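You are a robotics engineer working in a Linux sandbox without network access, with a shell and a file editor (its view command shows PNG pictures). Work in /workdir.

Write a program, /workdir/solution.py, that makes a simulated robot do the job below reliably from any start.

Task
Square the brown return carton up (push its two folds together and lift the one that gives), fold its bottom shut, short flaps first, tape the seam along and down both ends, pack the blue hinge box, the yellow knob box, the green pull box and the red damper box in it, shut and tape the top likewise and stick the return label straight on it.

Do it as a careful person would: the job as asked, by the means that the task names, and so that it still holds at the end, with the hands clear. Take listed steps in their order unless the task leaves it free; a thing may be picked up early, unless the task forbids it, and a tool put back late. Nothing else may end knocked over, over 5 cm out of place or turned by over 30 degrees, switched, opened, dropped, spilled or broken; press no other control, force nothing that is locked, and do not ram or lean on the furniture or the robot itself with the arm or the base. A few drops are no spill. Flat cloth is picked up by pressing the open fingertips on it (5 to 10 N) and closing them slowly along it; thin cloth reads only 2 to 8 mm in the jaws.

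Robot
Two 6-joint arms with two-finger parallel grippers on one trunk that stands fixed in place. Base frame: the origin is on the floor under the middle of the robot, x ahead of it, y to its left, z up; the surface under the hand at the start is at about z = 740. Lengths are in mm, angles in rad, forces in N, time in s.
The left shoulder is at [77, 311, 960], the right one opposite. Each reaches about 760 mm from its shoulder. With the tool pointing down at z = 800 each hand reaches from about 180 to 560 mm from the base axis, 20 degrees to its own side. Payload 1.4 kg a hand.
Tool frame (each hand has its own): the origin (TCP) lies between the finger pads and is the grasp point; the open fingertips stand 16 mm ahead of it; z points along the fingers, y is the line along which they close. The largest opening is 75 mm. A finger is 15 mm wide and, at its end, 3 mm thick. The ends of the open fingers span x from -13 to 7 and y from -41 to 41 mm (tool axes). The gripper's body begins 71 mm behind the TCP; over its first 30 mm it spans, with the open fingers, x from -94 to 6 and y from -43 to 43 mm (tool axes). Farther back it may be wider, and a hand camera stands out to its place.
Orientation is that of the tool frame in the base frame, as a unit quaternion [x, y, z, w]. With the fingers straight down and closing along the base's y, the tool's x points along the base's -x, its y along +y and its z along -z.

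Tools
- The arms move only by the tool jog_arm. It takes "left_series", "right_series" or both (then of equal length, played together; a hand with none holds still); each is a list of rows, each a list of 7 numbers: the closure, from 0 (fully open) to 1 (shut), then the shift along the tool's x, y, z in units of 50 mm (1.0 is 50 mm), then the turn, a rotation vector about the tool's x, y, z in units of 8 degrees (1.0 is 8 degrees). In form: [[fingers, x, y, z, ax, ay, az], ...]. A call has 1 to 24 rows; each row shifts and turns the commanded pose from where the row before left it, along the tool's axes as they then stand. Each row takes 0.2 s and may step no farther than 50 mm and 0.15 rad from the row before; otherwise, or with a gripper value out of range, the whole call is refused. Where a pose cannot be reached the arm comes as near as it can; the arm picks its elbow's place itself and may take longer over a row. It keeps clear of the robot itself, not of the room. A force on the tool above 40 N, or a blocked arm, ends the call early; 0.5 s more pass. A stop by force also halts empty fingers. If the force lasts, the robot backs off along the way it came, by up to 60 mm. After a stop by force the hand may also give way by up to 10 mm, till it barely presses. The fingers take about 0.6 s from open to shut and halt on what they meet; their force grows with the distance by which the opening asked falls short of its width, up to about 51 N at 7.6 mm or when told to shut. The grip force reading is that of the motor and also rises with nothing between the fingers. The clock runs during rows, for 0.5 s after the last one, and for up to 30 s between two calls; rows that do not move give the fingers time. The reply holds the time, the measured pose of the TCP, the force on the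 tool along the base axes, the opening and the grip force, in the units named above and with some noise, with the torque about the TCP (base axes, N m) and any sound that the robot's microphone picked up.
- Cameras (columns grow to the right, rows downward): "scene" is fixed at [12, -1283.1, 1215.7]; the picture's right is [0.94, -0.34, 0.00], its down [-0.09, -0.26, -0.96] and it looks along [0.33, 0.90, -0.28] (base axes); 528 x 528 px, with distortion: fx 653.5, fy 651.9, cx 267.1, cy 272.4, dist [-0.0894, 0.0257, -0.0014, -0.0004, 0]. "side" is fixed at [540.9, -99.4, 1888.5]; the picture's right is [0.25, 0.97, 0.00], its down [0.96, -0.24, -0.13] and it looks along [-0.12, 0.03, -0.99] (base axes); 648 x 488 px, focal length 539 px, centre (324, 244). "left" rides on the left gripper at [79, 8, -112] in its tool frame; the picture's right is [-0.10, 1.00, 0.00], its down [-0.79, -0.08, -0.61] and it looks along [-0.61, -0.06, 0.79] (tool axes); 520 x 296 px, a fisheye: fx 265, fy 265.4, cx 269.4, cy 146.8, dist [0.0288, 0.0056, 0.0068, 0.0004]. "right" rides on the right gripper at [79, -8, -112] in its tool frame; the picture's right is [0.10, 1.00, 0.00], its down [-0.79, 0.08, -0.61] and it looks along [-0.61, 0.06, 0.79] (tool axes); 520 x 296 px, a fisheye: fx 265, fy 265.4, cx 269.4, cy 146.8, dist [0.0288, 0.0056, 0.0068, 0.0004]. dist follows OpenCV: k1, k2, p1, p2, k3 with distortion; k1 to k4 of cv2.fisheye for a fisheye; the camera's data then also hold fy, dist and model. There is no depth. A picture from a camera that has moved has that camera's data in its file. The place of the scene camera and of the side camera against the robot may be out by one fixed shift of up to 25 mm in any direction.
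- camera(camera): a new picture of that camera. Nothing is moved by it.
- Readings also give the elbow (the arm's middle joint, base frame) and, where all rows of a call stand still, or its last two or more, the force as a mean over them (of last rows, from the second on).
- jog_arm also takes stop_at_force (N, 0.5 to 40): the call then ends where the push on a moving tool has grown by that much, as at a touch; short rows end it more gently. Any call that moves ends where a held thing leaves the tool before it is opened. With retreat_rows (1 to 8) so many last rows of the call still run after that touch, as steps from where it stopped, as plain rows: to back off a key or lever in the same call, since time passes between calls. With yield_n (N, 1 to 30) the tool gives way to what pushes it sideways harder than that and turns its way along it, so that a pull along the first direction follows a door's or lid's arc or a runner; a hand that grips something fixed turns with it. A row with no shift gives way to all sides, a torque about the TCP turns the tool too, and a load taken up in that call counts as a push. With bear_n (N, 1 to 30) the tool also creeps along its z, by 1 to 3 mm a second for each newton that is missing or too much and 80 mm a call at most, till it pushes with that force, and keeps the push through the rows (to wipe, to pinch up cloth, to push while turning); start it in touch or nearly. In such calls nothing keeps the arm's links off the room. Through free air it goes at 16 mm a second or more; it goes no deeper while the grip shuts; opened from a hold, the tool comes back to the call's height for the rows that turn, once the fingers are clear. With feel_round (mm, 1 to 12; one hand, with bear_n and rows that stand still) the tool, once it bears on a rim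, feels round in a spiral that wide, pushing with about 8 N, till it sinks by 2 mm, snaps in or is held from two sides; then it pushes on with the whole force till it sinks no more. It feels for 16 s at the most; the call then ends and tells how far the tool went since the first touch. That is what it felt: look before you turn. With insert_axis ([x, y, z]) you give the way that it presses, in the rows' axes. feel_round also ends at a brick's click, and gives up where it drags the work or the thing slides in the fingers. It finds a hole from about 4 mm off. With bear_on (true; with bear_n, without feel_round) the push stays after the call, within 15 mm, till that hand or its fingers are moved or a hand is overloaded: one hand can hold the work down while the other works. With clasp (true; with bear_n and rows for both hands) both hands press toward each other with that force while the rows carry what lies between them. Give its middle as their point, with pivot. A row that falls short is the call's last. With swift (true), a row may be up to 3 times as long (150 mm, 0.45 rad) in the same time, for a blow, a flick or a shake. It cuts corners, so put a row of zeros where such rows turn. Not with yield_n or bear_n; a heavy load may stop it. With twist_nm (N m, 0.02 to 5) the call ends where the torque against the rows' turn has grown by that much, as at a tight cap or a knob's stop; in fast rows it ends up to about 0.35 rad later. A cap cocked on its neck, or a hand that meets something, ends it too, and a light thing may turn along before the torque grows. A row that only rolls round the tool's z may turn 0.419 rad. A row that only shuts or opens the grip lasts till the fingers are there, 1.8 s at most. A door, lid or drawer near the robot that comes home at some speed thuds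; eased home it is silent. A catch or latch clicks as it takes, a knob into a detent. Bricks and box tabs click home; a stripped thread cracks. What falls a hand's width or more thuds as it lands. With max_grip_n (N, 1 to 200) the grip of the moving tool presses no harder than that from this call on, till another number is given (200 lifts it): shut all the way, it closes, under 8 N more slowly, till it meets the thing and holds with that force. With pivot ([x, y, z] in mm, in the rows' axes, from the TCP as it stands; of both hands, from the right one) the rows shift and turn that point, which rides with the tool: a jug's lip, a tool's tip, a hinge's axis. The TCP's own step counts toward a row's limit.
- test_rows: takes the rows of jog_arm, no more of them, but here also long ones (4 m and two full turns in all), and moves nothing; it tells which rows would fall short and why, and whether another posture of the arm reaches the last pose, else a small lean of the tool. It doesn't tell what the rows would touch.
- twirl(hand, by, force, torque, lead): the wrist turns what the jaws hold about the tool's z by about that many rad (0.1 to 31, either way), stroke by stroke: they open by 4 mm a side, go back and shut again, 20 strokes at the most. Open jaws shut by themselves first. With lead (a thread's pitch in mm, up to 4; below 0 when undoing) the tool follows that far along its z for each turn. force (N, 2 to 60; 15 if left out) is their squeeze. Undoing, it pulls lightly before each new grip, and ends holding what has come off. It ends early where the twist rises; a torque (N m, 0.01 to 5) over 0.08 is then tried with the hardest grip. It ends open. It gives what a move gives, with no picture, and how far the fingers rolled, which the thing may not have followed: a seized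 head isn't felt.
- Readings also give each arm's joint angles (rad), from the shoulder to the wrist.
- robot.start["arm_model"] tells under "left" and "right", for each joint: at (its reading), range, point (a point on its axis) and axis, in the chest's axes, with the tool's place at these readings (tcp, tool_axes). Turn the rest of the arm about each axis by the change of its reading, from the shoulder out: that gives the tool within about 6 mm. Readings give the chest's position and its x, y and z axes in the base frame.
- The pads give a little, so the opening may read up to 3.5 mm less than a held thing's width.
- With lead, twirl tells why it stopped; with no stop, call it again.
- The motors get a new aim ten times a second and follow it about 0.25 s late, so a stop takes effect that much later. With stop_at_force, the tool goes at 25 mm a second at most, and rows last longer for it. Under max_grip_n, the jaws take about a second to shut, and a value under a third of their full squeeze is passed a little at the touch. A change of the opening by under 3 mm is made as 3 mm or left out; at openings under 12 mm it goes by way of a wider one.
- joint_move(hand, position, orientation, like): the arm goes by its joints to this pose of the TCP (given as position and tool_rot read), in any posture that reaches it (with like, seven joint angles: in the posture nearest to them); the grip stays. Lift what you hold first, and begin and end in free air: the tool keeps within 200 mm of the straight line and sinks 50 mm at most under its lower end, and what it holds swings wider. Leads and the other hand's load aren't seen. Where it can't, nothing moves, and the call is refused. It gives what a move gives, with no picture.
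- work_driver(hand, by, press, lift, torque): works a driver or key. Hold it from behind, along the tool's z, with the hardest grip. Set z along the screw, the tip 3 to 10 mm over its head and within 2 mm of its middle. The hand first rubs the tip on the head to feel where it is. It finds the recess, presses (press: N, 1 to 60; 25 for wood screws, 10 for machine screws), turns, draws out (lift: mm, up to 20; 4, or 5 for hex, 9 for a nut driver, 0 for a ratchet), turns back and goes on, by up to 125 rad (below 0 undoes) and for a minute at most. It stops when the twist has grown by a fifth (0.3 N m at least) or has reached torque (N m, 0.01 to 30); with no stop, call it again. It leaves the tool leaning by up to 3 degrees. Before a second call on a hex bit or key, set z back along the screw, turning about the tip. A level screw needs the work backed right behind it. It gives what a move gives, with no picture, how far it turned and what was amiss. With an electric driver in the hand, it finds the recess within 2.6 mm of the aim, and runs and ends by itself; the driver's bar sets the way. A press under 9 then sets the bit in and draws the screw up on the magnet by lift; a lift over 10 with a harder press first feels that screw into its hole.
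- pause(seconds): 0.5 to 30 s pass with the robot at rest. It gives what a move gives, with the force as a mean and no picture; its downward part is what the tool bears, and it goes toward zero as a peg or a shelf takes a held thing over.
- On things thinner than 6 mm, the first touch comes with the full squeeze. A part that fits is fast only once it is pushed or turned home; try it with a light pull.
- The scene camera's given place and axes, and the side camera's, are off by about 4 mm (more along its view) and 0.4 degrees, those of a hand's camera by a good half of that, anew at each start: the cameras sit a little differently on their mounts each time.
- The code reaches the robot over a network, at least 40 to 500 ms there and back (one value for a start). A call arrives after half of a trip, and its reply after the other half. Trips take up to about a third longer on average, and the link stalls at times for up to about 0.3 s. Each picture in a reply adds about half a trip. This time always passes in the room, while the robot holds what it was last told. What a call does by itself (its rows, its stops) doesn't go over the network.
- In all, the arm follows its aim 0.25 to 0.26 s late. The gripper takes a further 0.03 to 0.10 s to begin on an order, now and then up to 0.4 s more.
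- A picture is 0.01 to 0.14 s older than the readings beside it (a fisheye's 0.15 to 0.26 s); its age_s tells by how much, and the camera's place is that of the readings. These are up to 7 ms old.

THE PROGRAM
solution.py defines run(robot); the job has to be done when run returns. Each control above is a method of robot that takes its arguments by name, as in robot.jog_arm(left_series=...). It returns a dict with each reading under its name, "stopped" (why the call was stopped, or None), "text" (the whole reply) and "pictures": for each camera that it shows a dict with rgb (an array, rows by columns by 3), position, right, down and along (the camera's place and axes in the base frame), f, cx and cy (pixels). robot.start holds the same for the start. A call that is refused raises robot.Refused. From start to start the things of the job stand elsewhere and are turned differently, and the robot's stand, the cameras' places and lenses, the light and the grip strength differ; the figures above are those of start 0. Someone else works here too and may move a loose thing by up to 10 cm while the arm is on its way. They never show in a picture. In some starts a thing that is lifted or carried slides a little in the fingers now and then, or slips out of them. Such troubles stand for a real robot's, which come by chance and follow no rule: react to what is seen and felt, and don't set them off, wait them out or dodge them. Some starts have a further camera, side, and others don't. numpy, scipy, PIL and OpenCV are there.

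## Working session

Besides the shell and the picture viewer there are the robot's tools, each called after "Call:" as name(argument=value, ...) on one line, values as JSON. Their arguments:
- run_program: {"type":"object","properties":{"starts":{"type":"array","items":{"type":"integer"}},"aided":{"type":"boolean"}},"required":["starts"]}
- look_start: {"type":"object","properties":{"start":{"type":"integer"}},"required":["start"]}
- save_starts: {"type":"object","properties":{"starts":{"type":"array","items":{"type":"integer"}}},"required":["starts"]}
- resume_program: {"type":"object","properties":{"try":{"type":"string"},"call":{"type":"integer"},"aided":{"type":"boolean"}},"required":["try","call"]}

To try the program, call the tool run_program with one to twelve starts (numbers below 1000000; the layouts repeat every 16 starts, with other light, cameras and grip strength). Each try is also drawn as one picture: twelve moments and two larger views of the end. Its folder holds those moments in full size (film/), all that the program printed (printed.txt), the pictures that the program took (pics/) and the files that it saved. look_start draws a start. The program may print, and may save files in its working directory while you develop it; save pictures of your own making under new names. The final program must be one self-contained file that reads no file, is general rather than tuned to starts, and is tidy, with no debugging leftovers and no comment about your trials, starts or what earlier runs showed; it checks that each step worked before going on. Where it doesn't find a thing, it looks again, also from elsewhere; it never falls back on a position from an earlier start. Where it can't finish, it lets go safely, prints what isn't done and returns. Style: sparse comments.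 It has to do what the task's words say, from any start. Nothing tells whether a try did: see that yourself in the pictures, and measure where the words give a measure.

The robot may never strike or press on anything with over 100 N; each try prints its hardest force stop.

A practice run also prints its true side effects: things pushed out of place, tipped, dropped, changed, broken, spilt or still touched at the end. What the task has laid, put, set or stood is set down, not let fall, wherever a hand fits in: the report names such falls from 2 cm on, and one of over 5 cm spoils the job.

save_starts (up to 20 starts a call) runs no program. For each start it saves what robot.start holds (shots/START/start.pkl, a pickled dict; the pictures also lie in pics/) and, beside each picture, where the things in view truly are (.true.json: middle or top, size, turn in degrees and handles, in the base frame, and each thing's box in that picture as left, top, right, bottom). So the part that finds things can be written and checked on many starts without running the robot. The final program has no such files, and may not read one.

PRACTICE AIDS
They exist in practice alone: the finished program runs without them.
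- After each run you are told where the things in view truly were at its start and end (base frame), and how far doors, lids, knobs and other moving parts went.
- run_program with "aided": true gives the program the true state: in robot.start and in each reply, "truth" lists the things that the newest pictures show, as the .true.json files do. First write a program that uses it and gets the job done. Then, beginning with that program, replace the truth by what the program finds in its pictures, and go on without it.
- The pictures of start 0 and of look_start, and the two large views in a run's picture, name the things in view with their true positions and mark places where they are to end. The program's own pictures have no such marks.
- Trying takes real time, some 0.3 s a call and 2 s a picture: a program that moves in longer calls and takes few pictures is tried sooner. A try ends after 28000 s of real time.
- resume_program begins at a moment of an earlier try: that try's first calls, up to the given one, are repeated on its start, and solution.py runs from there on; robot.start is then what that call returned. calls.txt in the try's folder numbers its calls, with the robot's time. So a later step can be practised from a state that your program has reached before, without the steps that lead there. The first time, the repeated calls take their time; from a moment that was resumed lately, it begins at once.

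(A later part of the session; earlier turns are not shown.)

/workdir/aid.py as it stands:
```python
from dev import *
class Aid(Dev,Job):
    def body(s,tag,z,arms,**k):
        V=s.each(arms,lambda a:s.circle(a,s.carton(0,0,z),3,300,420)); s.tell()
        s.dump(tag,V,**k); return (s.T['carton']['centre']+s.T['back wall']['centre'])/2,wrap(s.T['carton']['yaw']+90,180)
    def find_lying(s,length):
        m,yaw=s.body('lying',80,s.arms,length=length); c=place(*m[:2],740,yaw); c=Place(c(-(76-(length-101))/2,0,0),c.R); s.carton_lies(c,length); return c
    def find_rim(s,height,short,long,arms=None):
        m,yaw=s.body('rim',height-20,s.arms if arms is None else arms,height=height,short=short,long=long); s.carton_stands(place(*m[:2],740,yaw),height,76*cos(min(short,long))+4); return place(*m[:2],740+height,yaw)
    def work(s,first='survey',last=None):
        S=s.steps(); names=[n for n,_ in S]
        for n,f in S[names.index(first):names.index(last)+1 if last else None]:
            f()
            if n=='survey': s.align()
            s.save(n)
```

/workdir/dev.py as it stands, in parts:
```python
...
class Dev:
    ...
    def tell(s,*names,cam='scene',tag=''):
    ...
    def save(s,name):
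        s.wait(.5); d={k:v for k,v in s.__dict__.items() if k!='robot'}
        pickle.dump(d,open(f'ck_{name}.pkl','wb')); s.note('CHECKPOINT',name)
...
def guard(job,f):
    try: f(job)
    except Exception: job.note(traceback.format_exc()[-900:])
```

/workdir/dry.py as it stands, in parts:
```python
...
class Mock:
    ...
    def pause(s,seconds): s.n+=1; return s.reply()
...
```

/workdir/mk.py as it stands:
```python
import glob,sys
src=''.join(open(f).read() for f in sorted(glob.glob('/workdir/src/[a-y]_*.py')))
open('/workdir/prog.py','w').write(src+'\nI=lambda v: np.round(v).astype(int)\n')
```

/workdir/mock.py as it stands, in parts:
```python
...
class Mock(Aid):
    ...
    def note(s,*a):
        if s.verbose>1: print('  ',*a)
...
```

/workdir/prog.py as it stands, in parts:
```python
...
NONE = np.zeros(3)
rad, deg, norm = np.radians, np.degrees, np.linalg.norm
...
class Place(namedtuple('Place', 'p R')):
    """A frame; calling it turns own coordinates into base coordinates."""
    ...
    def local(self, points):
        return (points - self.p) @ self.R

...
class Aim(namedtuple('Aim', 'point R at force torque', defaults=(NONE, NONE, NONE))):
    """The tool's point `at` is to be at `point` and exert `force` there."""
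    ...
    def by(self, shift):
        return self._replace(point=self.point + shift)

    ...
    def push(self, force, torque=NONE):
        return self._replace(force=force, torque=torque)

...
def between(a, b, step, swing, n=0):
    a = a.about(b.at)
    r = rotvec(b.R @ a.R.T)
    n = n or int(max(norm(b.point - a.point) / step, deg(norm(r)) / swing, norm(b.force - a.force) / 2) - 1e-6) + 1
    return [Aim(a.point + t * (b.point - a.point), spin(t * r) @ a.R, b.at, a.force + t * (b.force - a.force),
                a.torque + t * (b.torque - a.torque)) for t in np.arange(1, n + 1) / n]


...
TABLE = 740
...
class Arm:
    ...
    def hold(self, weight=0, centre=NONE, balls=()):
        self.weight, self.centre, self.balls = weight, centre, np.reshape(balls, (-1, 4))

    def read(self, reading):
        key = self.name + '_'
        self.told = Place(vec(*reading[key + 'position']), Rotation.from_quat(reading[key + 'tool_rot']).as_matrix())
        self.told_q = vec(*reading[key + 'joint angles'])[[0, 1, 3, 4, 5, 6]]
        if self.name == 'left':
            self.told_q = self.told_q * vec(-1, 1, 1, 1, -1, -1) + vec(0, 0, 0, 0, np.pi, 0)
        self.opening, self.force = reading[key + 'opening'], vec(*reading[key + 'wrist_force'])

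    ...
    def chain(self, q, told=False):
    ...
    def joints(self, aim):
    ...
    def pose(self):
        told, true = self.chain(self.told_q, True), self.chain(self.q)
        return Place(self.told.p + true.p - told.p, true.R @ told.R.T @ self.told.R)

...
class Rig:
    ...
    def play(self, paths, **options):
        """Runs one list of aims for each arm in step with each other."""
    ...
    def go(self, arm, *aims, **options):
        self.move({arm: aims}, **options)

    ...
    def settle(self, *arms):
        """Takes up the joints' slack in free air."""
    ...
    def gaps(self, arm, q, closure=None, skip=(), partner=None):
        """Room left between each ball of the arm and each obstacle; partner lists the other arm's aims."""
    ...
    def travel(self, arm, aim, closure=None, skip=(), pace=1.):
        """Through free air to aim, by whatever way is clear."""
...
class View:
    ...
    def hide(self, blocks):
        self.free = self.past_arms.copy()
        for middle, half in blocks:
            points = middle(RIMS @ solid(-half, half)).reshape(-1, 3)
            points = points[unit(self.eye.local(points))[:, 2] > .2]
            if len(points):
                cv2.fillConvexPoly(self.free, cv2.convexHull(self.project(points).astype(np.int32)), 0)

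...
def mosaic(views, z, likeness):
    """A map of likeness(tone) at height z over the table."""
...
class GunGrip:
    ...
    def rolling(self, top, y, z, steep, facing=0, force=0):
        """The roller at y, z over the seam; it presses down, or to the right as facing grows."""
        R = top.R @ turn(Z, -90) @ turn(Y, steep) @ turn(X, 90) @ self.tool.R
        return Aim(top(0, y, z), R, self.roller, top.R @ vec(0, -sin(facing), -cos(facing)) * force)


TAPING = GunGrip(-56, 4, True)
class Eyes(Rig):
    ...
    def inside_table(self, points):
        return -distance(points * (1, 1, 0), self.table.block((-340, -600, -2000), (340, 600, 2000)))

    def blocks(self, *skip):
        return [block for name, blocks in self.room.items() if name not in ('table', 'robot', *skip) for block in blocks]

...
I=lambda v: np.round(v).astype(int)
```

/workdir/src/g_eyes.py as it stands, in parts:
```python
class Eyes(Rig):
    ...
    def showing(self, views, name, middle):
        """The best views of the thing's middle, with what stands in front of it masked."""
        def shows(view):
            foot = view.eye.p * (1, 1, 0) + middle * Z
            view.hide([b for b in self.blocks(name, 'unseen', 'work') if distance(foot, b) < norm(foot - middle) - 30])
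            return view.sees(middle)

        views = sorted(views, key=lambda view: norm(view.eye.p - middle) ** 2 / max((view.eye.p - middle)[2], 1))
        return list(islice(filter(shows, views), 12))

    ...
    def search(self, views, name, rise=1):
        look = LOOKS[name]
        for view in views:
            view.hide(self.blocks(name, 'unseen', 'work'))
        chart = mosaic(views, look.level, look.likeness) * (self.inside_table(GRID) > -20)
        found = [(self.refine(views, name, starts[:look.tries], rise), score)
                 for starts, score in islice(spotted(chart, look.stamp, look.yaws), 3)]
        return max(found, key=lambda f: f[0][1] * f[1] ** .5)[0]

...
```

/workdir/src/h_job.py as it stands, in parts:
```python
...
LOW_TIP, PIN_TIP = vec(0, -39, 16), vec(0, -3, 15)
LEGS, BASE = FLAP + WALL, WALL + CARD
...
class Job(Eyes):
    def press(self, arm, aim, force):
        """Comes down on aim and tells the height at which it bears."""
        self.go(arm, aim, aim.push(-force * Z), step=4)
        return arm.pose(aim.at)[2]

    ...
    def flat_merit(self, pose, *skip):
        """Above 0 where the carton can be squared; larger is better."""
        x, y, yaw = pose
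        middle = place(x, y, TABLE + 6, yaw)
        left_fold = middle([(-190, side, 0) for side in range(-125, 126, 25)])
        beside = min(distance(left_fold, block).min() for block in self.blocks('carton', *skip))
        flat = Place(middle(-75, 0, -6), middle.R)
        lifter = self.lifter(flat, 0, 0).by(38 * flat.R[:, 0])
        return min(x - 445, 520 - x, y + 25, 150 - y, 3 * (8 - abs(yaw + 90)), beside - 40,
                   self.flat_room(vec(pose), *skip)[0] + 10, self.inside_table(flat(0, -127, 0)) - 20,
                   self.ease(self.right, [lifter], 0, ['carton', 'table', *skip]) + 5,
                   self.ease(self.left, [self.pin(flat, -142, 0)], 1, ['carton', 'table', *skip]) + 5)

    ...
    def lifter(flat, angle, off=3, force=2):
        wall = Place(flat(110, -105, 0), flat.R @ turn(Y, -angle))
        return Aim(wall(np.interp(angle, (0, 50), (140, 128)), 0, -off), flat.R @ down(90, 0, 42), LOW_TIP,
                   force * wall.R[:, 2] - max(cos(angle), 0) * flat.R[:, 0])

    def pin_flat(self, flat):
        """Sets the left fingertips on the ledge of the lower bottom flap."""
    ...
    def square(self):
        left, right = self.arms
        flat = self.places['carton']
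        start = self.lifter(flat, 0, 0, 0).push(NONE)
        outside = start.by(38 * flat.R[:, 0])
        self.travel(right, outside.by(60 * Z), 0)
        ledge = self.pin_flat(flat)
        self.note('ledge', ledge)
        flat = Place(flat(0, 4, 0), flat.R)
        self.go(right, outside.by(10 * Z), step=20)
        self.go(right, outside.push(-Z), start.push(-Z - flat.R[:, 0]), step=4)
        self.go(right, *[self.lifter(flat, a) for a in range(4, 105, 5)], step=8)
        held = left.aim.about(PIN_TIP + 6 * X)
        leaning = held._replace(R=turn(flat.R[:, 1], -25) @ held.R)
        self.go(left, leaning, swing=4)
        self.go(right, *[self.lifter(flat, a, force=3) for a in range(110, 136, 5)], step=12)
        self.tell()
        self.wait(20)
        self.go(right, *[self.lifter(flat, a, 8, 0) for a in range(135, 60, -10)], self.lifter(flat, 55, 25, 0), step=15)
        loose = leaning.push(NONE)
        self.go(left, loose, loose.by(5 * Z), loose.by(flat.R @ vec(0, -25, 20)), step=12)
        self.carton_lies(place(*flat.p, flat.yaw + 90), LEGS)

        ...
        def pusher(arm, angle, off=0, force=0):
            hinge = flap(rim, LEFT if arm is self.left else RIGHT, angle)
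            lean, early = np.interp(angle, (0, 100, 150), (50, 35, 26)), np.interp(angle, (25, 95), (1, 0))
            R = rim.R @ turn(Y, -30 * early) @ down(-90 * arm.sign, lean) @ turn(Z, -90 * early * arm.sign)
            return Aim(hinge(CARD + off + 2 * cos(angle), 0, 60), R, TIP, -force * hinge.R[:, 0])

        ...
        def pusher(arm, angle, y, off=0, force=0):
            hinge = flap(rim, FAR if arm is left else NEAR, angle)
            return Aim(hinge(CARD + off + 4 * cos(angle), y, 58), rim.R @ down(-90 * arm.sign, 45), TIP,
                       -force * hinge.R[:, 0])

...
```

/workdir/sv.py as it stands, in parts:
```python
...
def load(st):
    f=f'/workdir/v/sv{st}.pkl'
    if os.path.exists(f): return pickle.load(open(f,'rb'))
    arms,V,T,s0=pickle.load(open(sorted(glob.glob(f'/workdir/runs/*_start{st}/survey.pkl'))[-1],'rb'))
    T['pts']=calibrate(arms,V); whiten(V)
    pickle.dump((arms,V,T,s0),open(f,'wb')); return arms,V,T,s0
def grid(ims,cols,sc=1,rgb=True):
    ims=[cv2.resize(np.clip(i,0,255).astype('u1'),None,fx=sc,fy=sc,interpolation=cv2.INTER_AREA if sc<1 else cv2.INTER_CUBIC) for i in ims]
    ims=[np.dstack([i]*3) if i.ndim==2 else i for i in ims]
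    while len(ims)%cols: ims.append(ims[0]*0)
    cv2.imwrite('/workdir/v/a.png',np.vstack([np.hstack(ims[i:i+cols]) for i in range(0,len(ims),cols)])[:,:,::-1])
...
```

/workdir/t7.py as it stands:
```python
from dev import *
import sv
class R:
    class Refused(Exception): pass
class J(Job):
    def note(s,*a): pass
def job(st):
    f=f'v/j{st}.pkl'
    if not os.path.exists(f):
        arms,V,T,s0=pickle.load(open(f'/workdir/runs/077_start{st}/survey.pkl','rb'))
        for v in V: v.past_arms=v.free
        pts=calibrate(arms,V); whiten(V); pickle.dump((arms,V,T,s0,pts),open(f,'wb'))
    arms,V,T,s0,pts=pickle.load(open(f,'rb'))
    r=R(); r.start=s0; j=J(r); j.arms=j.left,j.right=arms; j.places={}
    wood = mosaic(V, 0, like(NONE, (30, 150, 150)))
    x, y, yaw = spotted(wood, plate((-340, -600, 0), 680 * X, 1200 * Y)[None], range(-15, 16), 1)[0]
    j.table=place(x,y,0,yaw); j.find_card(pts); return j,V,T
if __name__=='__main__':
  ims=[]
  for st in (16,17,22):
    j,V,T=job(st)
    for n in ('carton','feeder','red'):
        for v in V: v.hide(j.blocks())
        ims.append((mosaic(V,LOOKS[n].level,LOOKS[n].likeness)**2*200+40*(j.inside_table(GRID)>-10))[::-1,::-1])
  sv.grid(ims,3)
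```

```bash
cd /workdir; ./la 080 | grep -vE '^ +(File|~|\^|f\(\)|try|def main|self\.|raise|path,|views =|return)' | cut -c1-200 | grep -v "found gun"
```

```text
== 080_start24
[112 150s] survey [7 -1 0] 0.1 gun [0 1 0] q79 carton [-1 -1 0] q50 feeder [-268 555 12] q21 green [1 0 0] q68 blue [0 0 0] q75 red [0 0 -1] q65 yellow [0 0 0] q66
[113 181s] park [330. -400. 769.] -80.0
[130 204s] gun r [351 -302 762] miss [0 0 0] [0 0 0] F [-2 2 3] o 22
[154 246s] found carton [340 86 -95] err [-1 -4 0] q48
[154 246s] Traceback (most recent call last):
 goal = choose(sorted(goals, key=lambda goal: goal[1]), lambda goal: self.flat_merit(goal, *BOXES), 12, 0,
 'to square the carton')
prog.Trouble: no room or reach to square the carton
== 080_start26
[112 143s] survey [-9 -5 0] -0.1 gun [1 0 1] q82 carton [0 -1 0] q56 feeder [1 0 1] q60 green [0 1 0] q67 blue [0 1 1] q84 red [0 -1 0] q79 yellow [0 0 0] q71
[113 174s] park [290. -420. 769.] -80.0
[132 199s] gun r [396 -348 762] miss [-2 -1 0] [0 1 0] F [-2 0 0] o 22
[156 241s] found carton [407 1 -96] err [0 -4 0] q61
[169 263s] found blue [374 300 113] err [-1 0 0] q87
[169 263s] blue [374 300 759] 113 (array([0, 0, -100]), True)
[172 268s] found blue hover [375 302 114] err [1 2 1] q98
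[174 270s] over l [373 299 788] miss [0 1 0] [0 0 0] F [1 -1 0] o 75
[175 271s] down l [374 300 758] miss [0 0 0] [0 0 0] F [0 0 2] o 75
[176 273s] box l [373 300 756] miss [1 -1 2] [0 0 0] F [-1 0 1] o 54
[193 299s] found blue [290 459 35] err [0 -1 0] q92
[193 299s] blue [290 459 759] 35 (array([0, 0, -100]), True)
[205 316s] found yellow [415 427 30] err [0 0 0] q71
[205 316s] yellow [415 427 759] 30 (array([0, 0, -100]), True)
[208 321s] found yellow hover [417 427 30] err [1 -1 0] q96
[211 324s] over l [414 427 788] miss [1 0 0] [0 0 0] F [-1 1 0] o 70
[212 325s] down l [416 427 760] miss [0 0 -2] [0 0 0] F [0 0 2] o 70
[213 327s] box l [415 427 759] miss [1 0 -1] [0 0 0] F [1 1 2] o 49
[230 350s] found yellow [426 468 24] err [1 0 0] q73
[230 350s] yellow [426 468 759] 24 (array([0, 0, -100]), True)
[242 365s] found green [509 299 123] err [0 0 0] q82
[242 365s] green [509 299 755] 123 (array([0, 0, -100]), True)
[242 365s] ^^^^^^^^^^^^^^^^^^^^^^^^^^^^^^^^^^^
 spot = choose(sorted(spots, key=lambda s: norm(s.p - box.p)), rate, 15, 0, f'to set the {name} box down')
prog.Trouble: no room or reach to set the green box down
== 080_start28
[113 168s] survey [-12 0 0] 0.0 gun [0 0 0] q82 carton [-1 -1 -1] q55 feeder [-1 0 0] q80 green [0 0 0] q77 blue [1 1 0] q89 red [0 0 0] q71 yellow [0 0 0] q62
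[114 199s] park [350. -400. 769.] -80.0
[132 224s] gun r [479 -247 761] miss [1 0 1] [0 0 0] F [0 0 2] o 22
[156 272s] found carton [419 132 -94] err [1 -1 0] q62
[161 289s] drag [414 57 -94] [460 40 -93] -150 0 0
[161 289s] dragged l [482 184 747] miss [-14 6 2] [2 3 0] F [-4 2 3] o 0
[161 289s] dragged r [463 -111 752] miss [-11 1 -3] [0 2 0] F [-4 -1 4] o 0
[176 318s] found carton [483 113 -97] err [3 0 -1] q75
[186 339s] pin free 4.0394819410679474
[187 341s] ledge 2.6480791614704913
[194 360s] carton [488 112 742] yaw -97 tilt 0 | fb -1 lw 135 rb 4 rw 135
[219 427s] carton [493 112 742] yaw -97 tilt 0 | lw 92 rb 2 rw 92
[222 436s] pinched r [398 126 912] miss [0 -1 -5] [0 1 0] F [-1 -1 1] o 3
[248 492s] carton [368 -91 866] yaw -84 | ft 1 lw 90 rb 2 rw 90
[253 510s] short l [431 -2 863] miss [5 -2 -1] [-1 -1 0] F [2 -6 6] o 0
[253 510s] short r [454 -164 861] miss [-1 1 0] [0 0 0] F [-1 6 6] o 0
[254 510s] carton [369 -91 866] yaw -85 | ft 1 lb 154 lw 90 rb 154 rw 90
[258 540s] carton [369 -91 866] yaw -85 | ft 1 lw 90 rw 90
[280 577s] carton [369 -91 866] yaw -85 | lw 90 rw 90
[288 595s] astride l [512 -7 913] miss [-6 -4 3] [-1 1 -1] F [2 2 -2] o 26
[288 595s] astride r [342 -48 977] miss [15 2 -2] [0 -3 0] F [-5 -1 1] o 75
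[289 595s] carton [381 -88 866] yaw -82 | bb 2 bt 1 fb 11 lb 95 lw 87 rw 87
[308 615s] near l [518 -11 920] miss [-11 0 -4] [0 3 -1] F [4 -1 -1] o 26
[308 615s] near r [419 -69 928] miss [9 -6 -7] [-1 -2 -1] F [0 2 9] o 75
[309 615s] carton [381 -106 866] yaw -85 | bb 1 bt 1 fb 24 lw 88 rw 88
[314 625s] carton [420 -102 851] yaw -80 tilt 67 | bb 50 bt 1 fb 18 ft -57 lw 88 rw 88
[320 636s] carton [459 -113 837] yaw -88 tilt 55 | bb 21 bt 1 fb 15 ft -79 lt 1 lw 87 rw 87
[324 652s] carton [420 -131 862] yaw -60 tilt 88 | bb 21 bt 1 fb 15 ft -46 lt 1 lw 87 rw 87
[346 691s] carton [420 -131 862] yaw -60 tilt 88 | bb 21 bt 1 fb 15 ft -46 lt 1 lw 87 rw 87
[346 691s] off [42.3 -14.6 25. ]
[347 695s] ('long', lambda: self.fold_long(LEGS)), ('taped', lambda: self.tape(LEGS)), ('cleared', self.clear_packing_spot),
 top = self.start_tape(height)
 rim = self.stand_at(self.tape_spot, height, 90, 50)
prog.Trouble: a place is out of the right arm's reach
== 080_start29
[113 156s] survey [-14 3 0] -0.3 gun [0 0 0] q82 carton [-1 0 0] q57 feeder [0 0 0] q72 green [1 0 0] q64 blue [0 0 0] q84 red [0 0 0] q72 yellow [0 0 0] q72
[114 187s] park [330. -400. 769.] -80.0
[133 212s] gun r [422 -276 763] miss [-3 -1 -1] [0 0 0] F [0 0 1] o 22
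[157 254s] found carton [357 117 -95] err [0 1 0] q52
[162 271s] drag [351 42 -95] [460 30 -87] -150 0 0
[162 271s] dragged l [465 178 748] miss [-12 1 1] [0 3 0] F [-4 2 4] o 0
[162 271s] dragged r [474 -120 752] miss [-6 0 -3] [0 1 0] F [-5 0 6] o 0
[177 299s] found carton [465 105 -89] err [-2 0 0] q66
[186 318s] pin free 5.49984019950125
[187 320s] ledge 2.845066575558917
[194 338s] carton [473 113 742] yaw -89 tilt 1 | fb -1 lw 132 rb 4 rw 132
[219 403s] carton [474 113 742] yaw -89 tilt 0 | lw 89 rb 2 rw 89
[222 411s] pinched r [379 113 913] miss [-1 -2 -5] [-1 1 0] F [1 0 2] o 3
[248 465s] carton [371 -87 866] yaw -84 | ft 1 lw 88 rb 1 rw 88
[253 482s] short l [436 0 863] miss [3 -2 -1] [-1 0 0] F [2 -7 6] o 0
[253 482s] short r [455 -163 862] miss [0 1 -1] [1 0 0] F [1 6 5] o 0
[254 482s] carton [373 -86 866] yaw -84 | ft 1 lb 154 lw 88 rb 154 rw 88
[258 512s] carton [373 -86 866] yaw -84 | ft 1 lw 88 rw 88
[280 548s] carton [373 -86 866] yaw -84 | lw 88 rw 88
[288 564s] astride l [516 -4 913] miss [-7 -5 3] [-1 1 -1] F [2 2 -1] o 26
[288 564s] astride r [344 -48 977] miss [16 4 -2] [1 -3 0] F [-5 -2 0] o 75
[289 564s] carton [383 -85 868] yaw -82 tilt 91 | bb 2 bt 1 fb 10 lb 97 lw 87 rw 87
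[308 582s] near l [518 -6 917] miss [-9 -3 -1] [0 2 -1] F [0 1 -2] o 26
[308 582s] near r [420 -65 928] miss [11 -8 -8] [-1 -2 -1] F [-3 2 8] o 75
[309 582s] carton [381 -108 866] yaw -84 | bb 1 bt 1 fb 22 lw 89 rw 89
[314 592s] carton [419 -104 852] yaw -80 tilt 68 | bb 49 bt 1 fb 17 ft -55 lb 96 lw 88 rw 88
[319 608s] stopped in row 13 (left hand): the arm was blocked; the commanded pose is now the measured one
[319 608s] ile "/workdir/prog.py", line 1641, in <lambda>
 ('long', lambda: self.fold_long(LEGS)), ('taped', lambda: self.tape(LEGS)), ('cleared', self.clear_packing_spot),
prog.Trouble: stopped in row 13 (left hand): the arm was blocked; the commanded pose is now the measured one
== 080_start30
[113 182s] survey [-12 2 0] 0.1 gun [2 1 0] q78 carton [0 -1 0] q50 feeder [4 2 1] q74 green [1 0 0] q56 blue [0 0 0] q80 red [-1 1 1] q66 yellow [0 0 1] q61
[114 214s] park [350. -400. 769.] -80.0
[132 242s] gun r [445 -283 761] miss [0 -1 1] [0 0 0] F [2 0 3] o 22
[156 292s] found carton [449 101 -101] err [1 -2 1] q55
[161 308s] drag [434 28 -101] [460 10 -93] -150 0 0
[161 308s] dragged l [467 152 748] miss [0 8 1] [1 0 0] F [-4 2 3] o 0
[161 308s] dragged r [457 -141 752] miss [-5 1 -3] [0 1 1] F [-5 -2 4] o 0
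[176 340s] found carton [467 84 -94] err [1 0 0] q59
[186 362s] pin free 6.536814312898514
[187 364s] ledge 2.743953879144442
[189 369s] stopped in row 13 (right hand): the force on the tool passed its limit at 40 N (the readings are from after the stop); the commanded pose is now the measured one
[189 369s] File "solution.py", line 3, in main
prog.Trouble: stopped in row 13 (right hand): the force on the tool passed its limit at 40 N (the readings are from after the stop); the commanded pose is now the measured one
== 080_start31
[113 144s] survey [-17 -1 0] -0.1 gun [0 -1 0] q78 carton [-1 -1 0] q49 feeder [0 0 0] q72 green [2 0 0] q55 blue [0 1 0] q80 red [-1 0 0] q63 yellow [-1 0 0] q63
[114 175s] park [330. -400. 769.] -80.0
[131 196s] gun r [392 -237 761] miss [1 0 1] [0 0 0] F [0 0 3] o 22
[155 239s] found carton [424 158 -90] err [0 0 0] q58
[160 254s] drag [423 83 -90] [460 80 -93] -150 0 0
[160 254s] dragged l [474 227 747] miss [-6 2 2] [0 1 0] F [-6 1 5] o 0
[160 254s] dragged r [455 -70 752] miss [-3 0 -3] [0 1 0] F [-4 -1 3] o 0
[175 278s] found carton [465 160 -94] err [0 4 -1] q60
[185 298s] pin free 3.8310394694027536
[186 300s] ledge 2.92200775491483
[193 318s] carton [465 156 742] yaw -93 tilt 0 | fb -1 lw 134 rb 4 rw 134
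[218 380s] carton [479 161 742] yaw -96 tilt 0 | lw 92 rb 2 rw 92
[221 388s] pinched r [384 175 914] miss [0 -1 -7] [0 1 0] F [0 -1 1] o 3
[247 438s] carton [360 -89 866] yaw -85 | ft 1 lw 90 rb 2 rw 90
[252 455s] short l [425 0 861] miss [5 -2 1] [-1 -1 0] F [0 -5 6] o 0
[252 455s] short r [440 -165 861] miss [3 3 1] [1 0 0] F [0 5 4] o 0
[253 455s] carton [360 -89 866] yaw -85 | ft 1 lb 155 lw 90 rb 154 rw 90
[257 485s] carton [361 -89 866] yaw -85 | ft 1 lw 90 rw 90
[279 518s] carton [361 -89 866] yaw -85 | lw 90 rw 90
[287 533s] astride l [503 -8 912] miss [-5 -3 4] [0 0 -1] F [2 0 0] o 26
[287 533s] astride r [333 -47 977] miss [16 2 -2] [0 -3 -1] F [-5 -2 0] o 75
[288 533s] carton [369 -86 871] yaw -83 tilt 92 | bb 2 bt 2 fb 10 lb 96 lw 87 rw 87
[307 548s] near l [507 -10 918] miss [-9 -1 -2] [0 2 -1] F [2 0 0] o 26
[307 548s] near r [409 -68 927] miss [10 -6 -7] [-1 -2 0] F [0 3 8] o 75
[308 548s] carton [370 -103 867] yaw -86 | bb 1 bt 2 fb 21 lw 88 rw 88
[313 558s] carton [408 -103 850] yaw -82 tilt 66 | bb 49 bt 2 fb 18 ft -58 lw 88 rw 88
[319 572s] carton [454 -130 838] yaw -93 tilt 55 | bb 22 bt 2 fb 12 ft -78 lw 87 rw 87
[323 588s] carton [386 -140 862] yaw -92 tilt 88 | bb 22 bt 2 fb 14 ft -45 lw 87 rw 87
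[345 620s] carton [386 -140 862] yaw -92 tilt 88 | bb 22 bt 2 fb 14 ft -45 lw 87 rt 1 rw 87
[345 620s] off [11.8 -62.3 -7.1]
[353 637s] shifted l [435 26 837] miss [0 2 3] [0 0 0] F [0 3 -1] o 0
[353 637s] shifted r [455 -196 842] miss [0 -2 -2] [-1 0 0] F [0 -3 0] o 0
[375 674s] carton [372 -90 862] yaw -84 tilt 88 | bb 22 bt 1 fb 14 ft -45 lw 87 rw 87
[375 674s] off [3.3 -0.3 0.9]
[390 696s] MISS the gun has moved
[412 726s] gun r [304 -355 763] miss [-3 0 -1] [0 0 0] F [-1 0 0] o 22
[416 736s] stopped in row 24 (right hand): the arm was blocked; the commanded pose is now the measured one
[416 736s] ~~~~~~~~~^^^^^^
 top = self.start_tape(height)
prog.Trouble: stopped in row 24 (right hand): the arm was blocked; the commanded pose is now the measured one
```

```bash
cd /workdir && grep -n "self.travel(" src/*.py | cut -c1-150; ./ll 080_start31 | grep -E "gun" | tail -5| cut -c1-200; python3 - <<'E'
from PIL import Image
import glob
ims=[]
for s in (30,31):
    f=sorted(glob.glob(f'runs/080_start{s}/film/*'))
    print(f[-4:])
E
```

```text
src/g_eyes.py:12:                self.travel(arm, aim)
src/g_eyes.py:27:            self.travel(arm, aims.pop(np.argmin([norm(arm.joints(aim) - arm.q) for aim in aims])), closure)
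src/h_job.py:62:            self.travel(arm, path[0].by(40 * Z), 1)
src/h_job.py:107:        self.travel(left, self.pin(flat, -142, 40), 1)
src/h_job.py:122:        self.travel(right, outside.by(60 * Z), 0)
src/h_job.py:162:        self.travel(right, aims[0], .3)
src/h_job.py:181:            self.travel(arm, aim, 1)
src/h_job.py:239:            self.travel(arm, pusher(arm, 0, 45), 1)
src/h_job.py:265:        self.travel(left, astride.by(rim.R @ vec(7, 20, 100)), .5)
src/h_job.py:266:        self.travel(right, pusher(right, 0, -45, 45))
src/i_tape.py:6:        self.travel(right, aim.by(80 * Z), .2)
src/i_tape.py:22:        self.travel(right, aim.by(70 * Z), pace=.7)
src/i_tape.py:78:            self.travel(right, TAPING.rolling(rim, -220, 200 - height, 70), pace=.7)
src/i_tape.py:86:        self.travel(left, flatten(80), .25)
src/i_tape.py:93:        self.travel(right, TAPING.rolling(top, -END - 25, -LEG + 30, 80), pace=.7)
src/i_tape.py:102:        self.travel(left, ALOFT, 1)
src/i_tape.py:120:        self.travel(left, hold.by(35 * Z))
src/i_tape.py:128:        self.travel(left, ALOFT)
src/j_pack.py:21:        self.travel(left, aim.by(45 * Z).back(10), closure)
src/j_pack.py:62:        self.travel(left, grip_at(spot).by(40 * Z), pace=.7)
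src/j_pack.py:87:        self.travel(left, aims[0], .6)
src/j_pack.py:100:        self.travel(left, over(BASE + FLAP + 35), pace=.7)
[404 713s] found gun [328 -408 -80] err [0 -2 0] q78
[408 722s] found gun hover [313 -423 -90] err [-15 -17 -10] q0
[412 726s] gun r [304 -355 763] miss [-3 0 -1] [0 0 0] F [-1 0 0] o 22
 self.handle(right, 'gun', raise_gun)
 File "/workdir/prog.py", line 1410, in raise_gun
['runs/080_start30/film/08_214s.png', 'runs/080_start30/film/09_253s.png', 'runs/080_start30/film/10_318s.png', 'runs/080_start30/film/11_369s.png']
['runs/080_start31/film/08_533s.png', 'runs/080_start31/film/09_588s.png', 'runs/080_start31/film/10_654s.png', 'runs/080_start31/film/11_736s.png']
```

```bash
cd /workdir && cat > t10.py <<'E'
from t8 import *
import sv
def views(run,pat,i=-1):
    d=pickle.load(open(sorted(glob.glob(f'/workdir/runs/{run}*/views_*{pat}.pkl'))[i],'rb')); return d
def fromdump(d):
    r=t7.R(); r.start=pickle.load(open('shots/0/start.pkl','rb')); b=Aid(r); b.say=lambda *a:print(*a)
    for k in ('T','room','places','table','carton'): setattr(b,k,d[k])
    return b
if __name__=='__main__':
    d=views('080_start24','survey'); b=fromdump(d); V=d['views']; print(b.T['label feeder']['centre'],b.T['label feeder']['yaw'],b.table.p,b.table.yaw, b.inside_table(b.T['label feeder']['centre']))
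    for v in V: v.hide(b.blocks('feeder'))
    L=LOOKS['feeder']; m=mosaic(V,L.level,L.likeness)
    for v in V: v.hide([])
    rgb=np.dstack([mosaic(V,70,lambda t,i=i:np.exp((t@np.linalg.inv(TONES))[...,i])*150) for i in range(3)])
    sv.grid([rgb[::-1,::-1],(m*200+40*(b.inside_table(GRID)>-20))[::-1,::-1]],2,1.3)
E
rm -f v/a.png; python3 t10.py
```

```text
[ 492. -450.  777.] -100.0 [500.  12.   0.] 0.0 138.0
```

View /workdir/v/a.png

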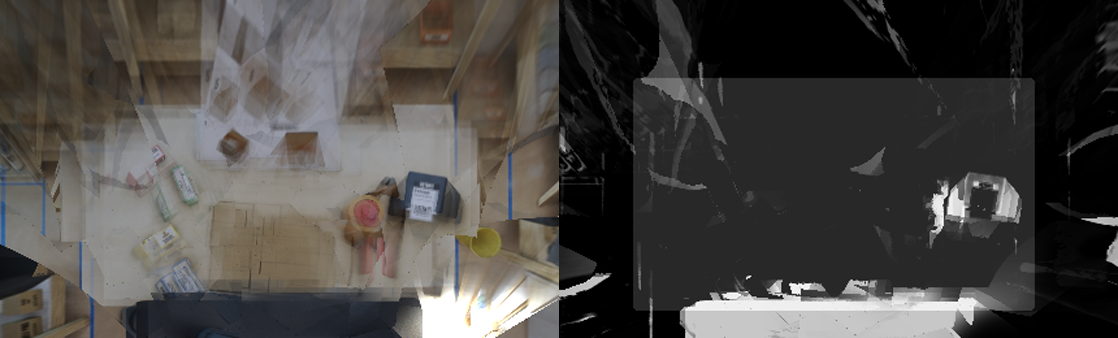

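```bash
cd /workdir && rm -f v/a.png && python3 - <<'E'
from PIL import Image
a=[Image.open(f) for f in ('runs/080_start30/film/11_369s.png','runs/080_start31/film/11_736s.png')]
print(a[0].size)
W=sum(i.width for i in a); o=Image.new('RGB',(W,a[0].height)); x=0
for i in a: o.paste(i,(x,0)); x+=i.width
o.thumbnail((1300,600)); o.save('v/a.png')
E
tail -4 runs/080_start30/calls.txt | cut -c1-300; tail -3 runs/080_start31/calls.txt | cut -c1-200; grep -A1 -B1 "blocked" runs/080_start31/log.txt | head -3 | cut -c1-300
```

```text
(640, 400)
186 361.9 s jog_arm
187 363.8 s jog_arm
188 365.3 s jog_arm
189 368.8 s jog_arm
414 727.4 s camera
415 729.6 s jog_arm
416 735.6 s jog_arm
[412 726s] gun r [ 304 -355  763] miss [-3  0 -1] [0 0 0] F [-1  0  0] o 22
[416 736s] stopped in row 24 (right hand): the arm was blocked; the commanded pose is now the measured one
[416 736s]                                                             ~~~~~~~~~^^^^^^
```

View /workdir/v/a.png

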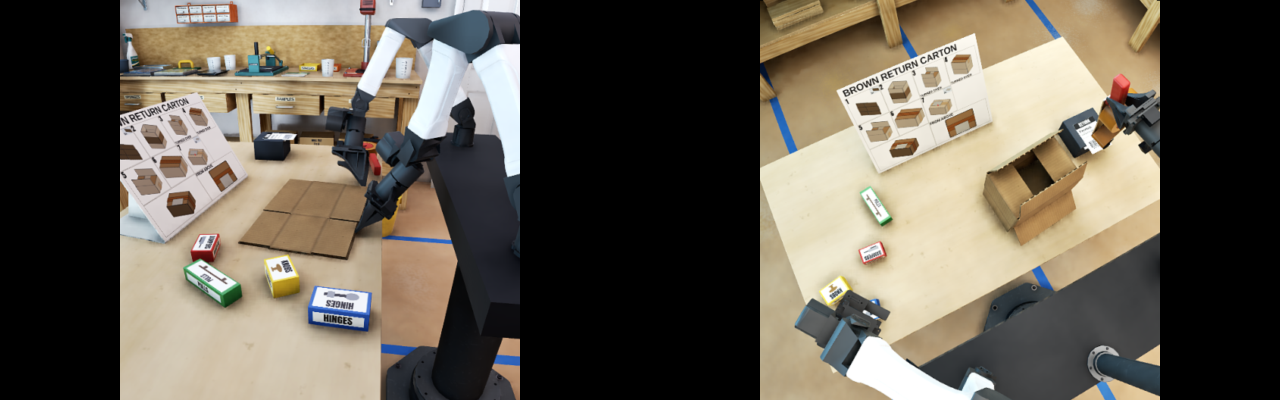

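```bash
cd /workdir && python3 - <<'E'
def sub(f,a,b,n=1):
    s=open(f).read(); assert s.count(a)>=1,(f,a); open(f,'w').write(s.replace(a,b,n))
sub('src/h_job.py','self.travel(right, pusher(right, 0, -45, 45))','self.travel(right, pusher(right, 0, -45, 45), 1)')
sub('src/g_eyes.py','return list(islice(filter(shows, views), 12))','return list(islice(filter(shows, views), 12)) or views')
sub('src/g_eyes.py',"view.hide(self.blocks(name, 'unseen', 'work'))","view.hide(self.blocks(name, 'unseen', 'work') + self.room['robot'][:1])")
E
python3 mk.py; python3 - <<'E'
from t10 import *
d=views('080_start24','survey'); b=fromdump(d); V=d['views']; del b.room['feeder']
t=time.time(); print(b.search(V,'feeder',3)[0].p, b.search(V,'feeder',3)[1], time.time()-t)
E
grep CHECK runs/080_start3[01]/log.txt
cat > solution.py <<'E'
import sys; sys.path.insert(0,'/workdir')
from aid import *
def main(b):
    b.load('080_start30','ready')
    left,right=b.arms; flat=b.places['carton']
    start = b.lifter(flat, 0, 0, 0).push(NONE); outside = start.by(38 * flat.R[:, 0])
    b.travel(right, outside.by(60 * Z), 0); b.note(b.pin_flat(flat)); flat = Place(flat(0, 4, 0), flat.R)
    b.go(right, outside.by(10 * Z), step=20)
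    for a in between(right.aim,outside.push(-Z),4,7)+between(outside.push(-Z),start.push(-Z - flat.R[:, 0]),4,7):
        b.play({right:[a]}); b.note(flat.local(right.pose(LOW_TIP)),right.force,left.force,I(deg(right.q)))
    b.tell(); b.go(right, *[b.lifter(flat, a) for a in range(4, 30, 5)], step=8); b.tell()
def run(robot): guard(Aid(robot),main)
E
```

```text
[ 500.7 -448.6  741.9] 0.6976680637923073 4.410451889038086
runs/080_start30/log.txt:[114 214s] CHECKPOINT survey
runs/080_start30/log.txt:[142 260s] CHECKPOINT parked
runs/080_start30/log.txt:[177 343s] CHECKPOINT ready
runs/080_start31/log.txt:[114 175s] CHECKPOINT survey
runs/080_start31/log.txt:[141 212s] CHECKPOINT parked
runs/080_start31/log.txt:[176 281s] CHECKPOINT ready
runs/080_start31/log.txt:[197 346s] CHECKPOINT square
runs/080_start31/log.txt:[226 402s] CHECKPOINT stood
runs/080_start31/log.txt:[258 486s] CHECKPOINT short
runs/080_start31/log.txt:[324 589s] CHECKPOINT long
```

Call:
resume_program(try="080_start30", call=177, aided=true)

```text
start 30: the program ran to its end; ended at 378 s after 23 calls; force stops 1, the hardest at 40 N; side effects: none; picture: runs/081_start30/film.png
truly, at the start (base frame, mm): brown return carton middle [460.0, 101.0, 742.0], turned -102.0 degrees; blue hinge box middle [371.0, 365.0, 759.0], turned -2.0 degrees; brown return carton inside top [416.0, 110.0, 818.0], turned -102.0 degrees; yellow knob box middle [491.0, 294.0, 759.0], turned 118.0 degrees; green pull box middle [617.0, 329.0, 755.0], turned -30.0 degrees; red damper box middle [679.0, 219.0, 754.0], turned 100.0 degrees; return label middle [680.0, -436.0, 815.0], turned -89.0 degrees; brown return carton back bottom flap middle [342.0, -27.0, 751.0], turned to 0.0 degrees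 (shut 90.0, open 0.0); brown return carton left bottom flap middle [384.0, 153.0, 748.0], turned to 0.0 degrees (shut 90.0, open 0.0); brown return carton back wall middle [429.0, -45.0, 751.0], turned to 178.0 degrees (shut 90.0, open 0.0); brown return carton front bottom flap middle [373.0, 120.0, 742.0], turned to 0.0 degrees (shut 90.0, open 0.0); brown return carton left wall middle [467.0, 136.0, 748.0], turned to 2.0 degrees (shut 90.0, open 0.0); brown return carton back top flap middle [516.0, -64.0, 751.0], turned to 0.0 degrees (shut 90.0, open 0.0); brown return carton left top flap middle [550.0, 118.0, 748.0], turned to 0.0 degrees (shut 90.0, open 0.0); brown return carton front top flap middle [547.0, 83.0, 742.0], turned to 0.0 degrees (shut 90.0, open 0.0); red tape gun middle [517.0, -265.0, 769.0], turned 4.0 degrees
truly, at the end (base frame, mm): brown return carton middle [486.0, 80.0, 742.0], turned -96.0 degrees; blue hinge box middle [371.0, 365.0, 759.0], turned -2.0 degrees; brown return carton inside top [442.0, 84.0, 819.0], turned -96.0 degrees; yellow knob box middle [491.0, 294.0, 759.0], turned 118.0 degrees; green pull box middle [617.0, 329.0, 755.0], turned -30.0 degrees; red damper box middle [679.0, 219.0, 754.0], turned 100.0 degrees; return label middle [680.0, -436.0, 815.0], turned -89.0 degrees; brown return carton front bottom flap middle [398.0, 89.0, 742.0], turned to -0.0 degrees (shut 90.0, open 0.0); brown return carton left bottom flap middle [405.0, 123.0, 748.0], turned to -0.1 degrees (shut 90.0, open 0.0); brown return carton right bottom flap middle [383.0, -96.0, 744.0], turned to -0.0 degrees (shut 90.0, open 0.0); brown return carton back bottom flap middle [383.0, -61.0, 751.0], turned to 0.0 degrees (shut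 90.0, open 0.0); brown return carton right wall middle [468.0, -104.0, 744.0], turned to 2.0 degrees (shut 90.0, open 0.0); brown return carton left wall middle [489.0, 115.0, 748.0], turned to 2.0 degrees (shut 90.0, open 0.0); brown return carton back wall middle [471.0, -69.0, 751.0], turned to 178.0 degrees (shut 90.0, open 0.0); brown return carton back top flap middle [560.0, -78.0, 751.0], turned to 0.0 degrees (shut 90.0, open 0.0); brown return carton left top flap middle [574.0, 107.0, 748.0], turned to 0.0 degrees (shut 90.0, open 0.0)
truly, parts that move: brown return carton back bottom flap turns from 90 (shut) to 0 (open) degrees: 0 at the start, 0 to 0 on the way, 0 at the end; brown return carton left bottom flap turns from 90 (shut) to 0 (open) degrees: 0 at the start, -0.1 to 0 on the way, -0.1 at the end; brown return carton back wall turns from 90 (shut) to 0 (open) degrees: 178 at the start, 178 to 178 on the way, 178 at the end; brown return carton front bottom flap turns from 90 (shut) to 0 (open) degrees: 0 at the start, 0 to 0 on the way, -0 at the end; brown return carton left wall turns from 90 (shut) to 0 (open) degrees: 2 at the start, 2 to 2 on the way, 2 at the end; brown return carton back top flap turns from 90 (shut) to 0 (open) degrees: 0 at the start, 0 to 0 on the way, 0 at the end; brown return carton left top flap turns from 90 (shut) to 0 (open) degrees: 0 at the start, 0 to 0 on the way, 0 at the end; brown return carton front top flap turns from 90 (shut) to 0 (open) degrees: 0 at the start, 0 to 0 on the way, 0 at the end
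```

```bash
cd /workdir && ./ll | cut -c1-200 | tail -22
```

```text
[188 365s] [291. -110.2 4.8] [-0.3 -0.8 0.5] [-0.5 -0.5 8.1] [1 35 123 19 48 7]
[189 366s] [291. -110.5 2.6] [-0.2 -1.4 3. ] [0.8 -0.8 7.4] [1 35 123 18 48 7]
[190 367s] [290.1 -110.8 2.5] [-0.6 -2. 4.9] [-1.5 -0.8 6.9] [1 35 123 18 48 7]
[191 368s] [289. -111. 2.4] [-0.9 -4.4 4.7] [-1.9 -1. 8. ] [1 35 123 18 48 8]
[192 369s] [288.7 -110.9 2.8] [0.2 -6.2 7. ] [-1.1 -0.1 8.4] [1 35 123 18 49 8]
[193 370s] [287.8 -110.9 2.7] [-1.7 -8.1 7.6] [-1.8 0.4 8.5] [2 35 123 18 49 10]
[194 371s] [287.5 -111.1 2.8] [-0.5 -9.3 9.7] [-0.9 -0.4 7.7] [2 35 123 18 50 10]
[195 372s] [287. -110.9 2.6] [-2.4 -11.6 11.9] [-0.5 0.4 7.7] [2 35 123 17 50 11]
[196 374s] [286.3 -110.7 2.5] [-1.6 -11.8 12.5] [-1.8 -0.7 7.2] [3 34 123 17 51 12]
[197 375s] [280. -108.2 2.5] [-0.4 -8.2 7.7] [-1.6 -0.8 8.6] [4 34 123 16 52 13]
[198 376s] [279.1 -108.2 2.6] [-0.3 -10.8 10.3] [-2.1 -0.6 8.5] [4 34 123 16 52 14]
[199 377s] [278.4 -108.3 2.7] [-0.5 -12.7 13.3] [-0.9 -1. 8.4] [5 34 123 16 52 14]
[200 378s] stopped in row 1 (right hand): the force on the tool passed its limit at 40 N (the readings are from after the stop); the commanded pose is now the measured one
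[200 378s] Traceback (most recent call last):
 File "/workdir/dev.py", line 65, in guard
 try: f(job)
 File "solution.py", line 10, in main
 b.play({right:[a]}); b.note(flat.local(right.pose(LOW_TIP)),right.force,left.force,I(deg(right.q)))
 File "/workdir/prog.py", line 377, in play
 raise (Miss if let_go else Trouble)(reply['stopped'])
prog.Trouble: stopped in row 1 (right hand): the force on the tool passed its limit at 40 N (the readings are from after the stop); the commanded pose is now the measured one
```

```bash
cd /workdir && python3 - <<'E'
def sub(f,a,b,n=1):
    s=open(f).read(); assert s.count(a)>=1,(f,a); open(f,'w').write(s.replace(a,b,n))
sub('src/h_job.py','''        start = self.lifter(flat, 0, 0, 0).push(NONE)
        outside = start.by(38 * flat.R[:, 0])
''','''        under = self.lifter(flat, 0, 0, 0).push(NONE).by(4 * flat.R[:, 1])
        outside = under.by(26 * flat.R[:, 0])
''')
sub('src/h_job.py','''        flat = Place(flat(0, 4, 0), flat.R)
        self.go(right, outside.by(10 * Z), step=20)
        self.go(right, outside.push(-Z), start.push(-Z - flat.R[:, 0]), step=4)
''','''        self.go(right, outside.by(12 * Z), step=20)
        floor = self.press(right, outside, 2) - TABLE
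        self.go(right, outside.by((floor + 5) * Z), outside.by((floor + 1.5) * Z), step=3)
        self.settle(right)
        self.go(right, under.by((floor + 1.5) * Z), step=4)
        self.note('floor', floor); self.st('under', right)
        flat = Place(flat(0, 4, floor), flat.R)
''')
sub('src/h_job.py','lifter = self.lifter(flat, 0, 0).by(38 * flat.R[:, 0])','lifter = self.lifter(flat, 0, 0).by(30 * flat.R[:, 0])')
E
python3 mk.py; python3 - <<'E'
from t10 import *
d=views('080_start31','held'); b=fromdump(d); arm=d['views'][0].arm; b.right=arm; b.arms=(b.left,arm); arm.hold(*TAPING.load); del b.room['gun']
c=b.carton; rim=Place(c(0,0,LEGS),c.R); goal=arm.joints(TAPING.rolling(rim,-220,200-LEGS,70)); q0=arm.joints(Aim(*arm.pose).by(90*Z))
print(I(deg(q0)),I(deg(goal)),I(deg(arm.offset)))
for q in np.linspace(q0,goal,9): print(I(deg(q)),I(arm.chain(q).p),I(b.gaps(arm,q).min(0)))
E
```

```text
[  -5    0  134   48   87 -105] [  7 -22 135 -26  90 -20] [0 0 0 5 0 3]
[  -5    0  134   48   87 -105] [ 304 -355  853] [108 232  63 444  77  59 643 721 667 784 116 539]
[ -3  -3 134  39  87 -94] [ 339 -353  867] [141 228  85 406  59  54 624 716 656 777 144 538]
[ -2  -5 134  30  87 -84] [ 373 -348  889] [163 224 107 378  42  57 609 715 649 772 145 539]
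[  0  -8 134  20  88 -73] [ 404 -340  917] [165 222 121 362  40  64 602 719 648 772 143 539]
[  1 -11 134  11  88 -63] [ 431 -329  950] [165 220 118 357  38  76 604 727 653 777 142 540]
[  3 -14 134   2  89 -52] [ 453 -315  990] [163 220 118 363  62  83 615 735 664 788 141 542]
[  4 -16 135  -7  89 -42] [ 468 -300 1035] [162 222 126 382  91  65 635 744 683 796 140 543]
[  6 -19 135 -17  90 -31] [ 476 -283 1084] [160 223 147 378 108  71 663 757 702 809 139 543]
[  7 -22 135 -26  90 -20] [ 474 -267 1136] [159 225 184 349  90 107 638 766 690 818 138 537]
```

```bash
cd /workdir && cat > solution.py <<'E'
def run(robot):
    open('log.txt','w').write(robot.start['text'])
    r=robot.pause(seconds=1); open('log.txt','a').write('\n'+r['text'])
E
```

```text
(no output)
```

Call:
resume_program(try="080_start31", call=416)

```text
start 31: the program ran to its end; ended at 737 s after 1 calls; force stops 0; side effects: rc gun is still touched; picture: runs/082_start31/film.png
truly, at the start (base frame, mm): blue hinge box middle [363.0, 513.0, 759.0], turned -101.0 degrees; brown return carton inside top [395.0, 160.0, 818.0], turned -90.0 degrees; yellow knob box middle [456.0, 558.0, 759.0], turned 101.0 degrees; green pull box middle [642.0, 350.0, 755.0], turned -172.0 degrees; red damper box middle [511.0, 418.0, 754.0], turned 86.0 degrees; return label middle [525.0, -355.0, 815.0], turned -90.0 degrees; brown return carton back bottom flap middle [351.0, 10.0, 751.0], turned to 0.0 degrees (shut 90.0, open 0.0); brown return carton left bottom flap middle [355.0, 195.0, 748.0], turned to 0.0 degrees (shut 90.0, open 0.0); brown return carton front bottom flap middle [351.0, 160.0, 742.0], turned to 0.0 degrees (shut 90.0, open 0.0); brown return carton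 back wall middle [440.0, 10.0, 751.0], turned to 178.0 degrees (shut 90.0, open 0.0); brown return carton left wall middle [440.0, 195.0, 748.0], turned to 2.0 degrees (shut 90.0, open 0.0); brown return carton back top flap middle [529.0, 10.0, 751.0], turned to 0.0 degrees (shut 90.0, open 0.0); brown return carton left top flap middle [525.0, 195.0, 748.0], turned to 0.0 degrees (shut 90.0, open 0.0); red tape gun middle [474.0, -206.0, 769.0], turned 10.0 degrees; brown return carton front top flap middle [529.0, 160.0, 742.0], turned to 0.0 degrees (shut 90.0, open 0.0)
truly, at the end (base frame, mm): brown return carton middle [389.0, -88.0, 862.0], turned -84.0 degrees; blue hinge box middle [363.0, 513.0, 759.0], turned -101.0 degrees; brown return carton inside top [464.0, -80.0, 909.0], turned -84.0 degrees; yellow knob box middle [456.0, 558.0, 759.0], turned 101.0 degrees; green pull box middle [642.0, 350.0, 755.0], turned -172.0 degrees; red damper box middle [511.0, 418.0, 754.0], turned 86.0 degrees; return label middle [525.0, -355.0, 815.0], turned -90.0 degrees; red tape gun middle [481.0, -302.0, 1070.0], turned -98.0 degrees; brown return carton right bottom flap middle [474.0, -156.0, 909.0], turned to 93.4 degrees (shut 90.0, open 0.0); brown return carton back bottom flap middle [525.0, -80.0, 952.0], turned to 22.4 degrees (shut 90.0, open 0.0); brown return carton front bottom flap middle [396.0, -87.0, 950.0], turned to 14.4 degrees (shut 90.0, open 0.0); brown return carton right wall middle [478.0, -194.0, 864.0], turned to 87.4 degrees (shut 90.0, open 0.0); brown return carton back wall middle [542.0, -78.0, 866.0], turned to 92.6 degrees (shut 90.0, open 0.0); brown return carton left bottom flap middle [455.0, -10.0, 909.0], turned to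 93.6 degrees (shut 90.0, open 0.0); label feeder middle [551.0, -355.0, 777.0], turned -90.0 degrees; brown return carton left wall middle [453.0, 28.0, 864.0], turned to 87.4 degrees (shut 90.0, open 0.0)
truly, parts that move: brown return carton back bottom flap turns from 90 (shut) to 0 (open) degrees: 0 at the start, -9.9 to 49.1 on the way, 22.4 at the end; brown return carton left bottom flap turns from 90 (shut) to 0 (open) degrees: 0 at the start, 0 to 154.6 on the way, 93.6 at the end; brown return carton front bottom flap turns from 90 (shut) to 0 (open) degrees: 0 at the start, -1.3 to 37.5 on the way, 14.4 at the end; brown return carton back wall turns from 90 (shut) to 0 (open) degrees: 178 at the start, 45.3 to 178 on the way, 92.6 at the end; brown return carton left wall turns from 90 (shut) to 0 (open) degrees: 2 at the start, 2 to 134.7 on the way, 87.4 at the end; brown return carton back top flap turns from 90 (shut) to 0 (open) degrees: 0 at the start, -1.4 to 3.2 on the way, 1 at the end; brown return carton left top flap turns from 90 (shut) to 0 (open) degrees: 0 at the start, -0.1 to 0.3 on the way, 0.2 at the end; brown return carton front top flap turns from 90 (shut) to 0 (open) degrees: 0 at the start, -78.5 to 3.1 on the way, -44.6 at the end
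```

```bash
cd /workdir && grep -vE "^left|^chest" runs/082*/log.txt | cut -c1-400; ls runs/082*/ runs/082*/pics | head -20
```

```text
clock: 735.6
right_position: [472.9, -263.0, 1143.7]
right_tool_rot: [-0.169, 0.658, -0.09, 0.728]
right_wrist_force: [-0.6, -1.2, -3.4]
right_torque: [0.14, -0.04, 0.01]
right_opening: 21.8
right_gripper_force: 50.2
right_joint angles: [0.129, -0.379, 0.0, 2.346, -0.471, 1.573, -0.375]
right_elbow: [-17.0, -310.2, 1205.0]
right joints allow a turn about the tool's z of: [2.269, -1.571]
stops so far: 1
stopped in row 24 (right hand): the arm was blocked; the commanded pose is now the measured one
clock: 737.2
right_position: [472.9, -262.9, 1143.4]
right_tool_rot: [-0.169, 0.659, -0.091, 0.728]
right_wrist_force: [-0.4, -0.4, -3.0]
right_mean force: [-0.19, -0.18, -3.43]
right_torque: [0.18, -0.02, 0.01]
right_opening: 21.8
right_gripper_force: 49.8
right_joint angles: [0.129, -0.379, 0.0, 2.346, -0.471, 1.573, -0.375]
right_elbow: [-17.0, -310.2, 1205.0]
stops so far: 1
runs/082_start31/:
calls.txt
film
film.png
log.txt
printed.txt
solution.pyls: cannot access 'runs/082*/pics': No such file or directory
```

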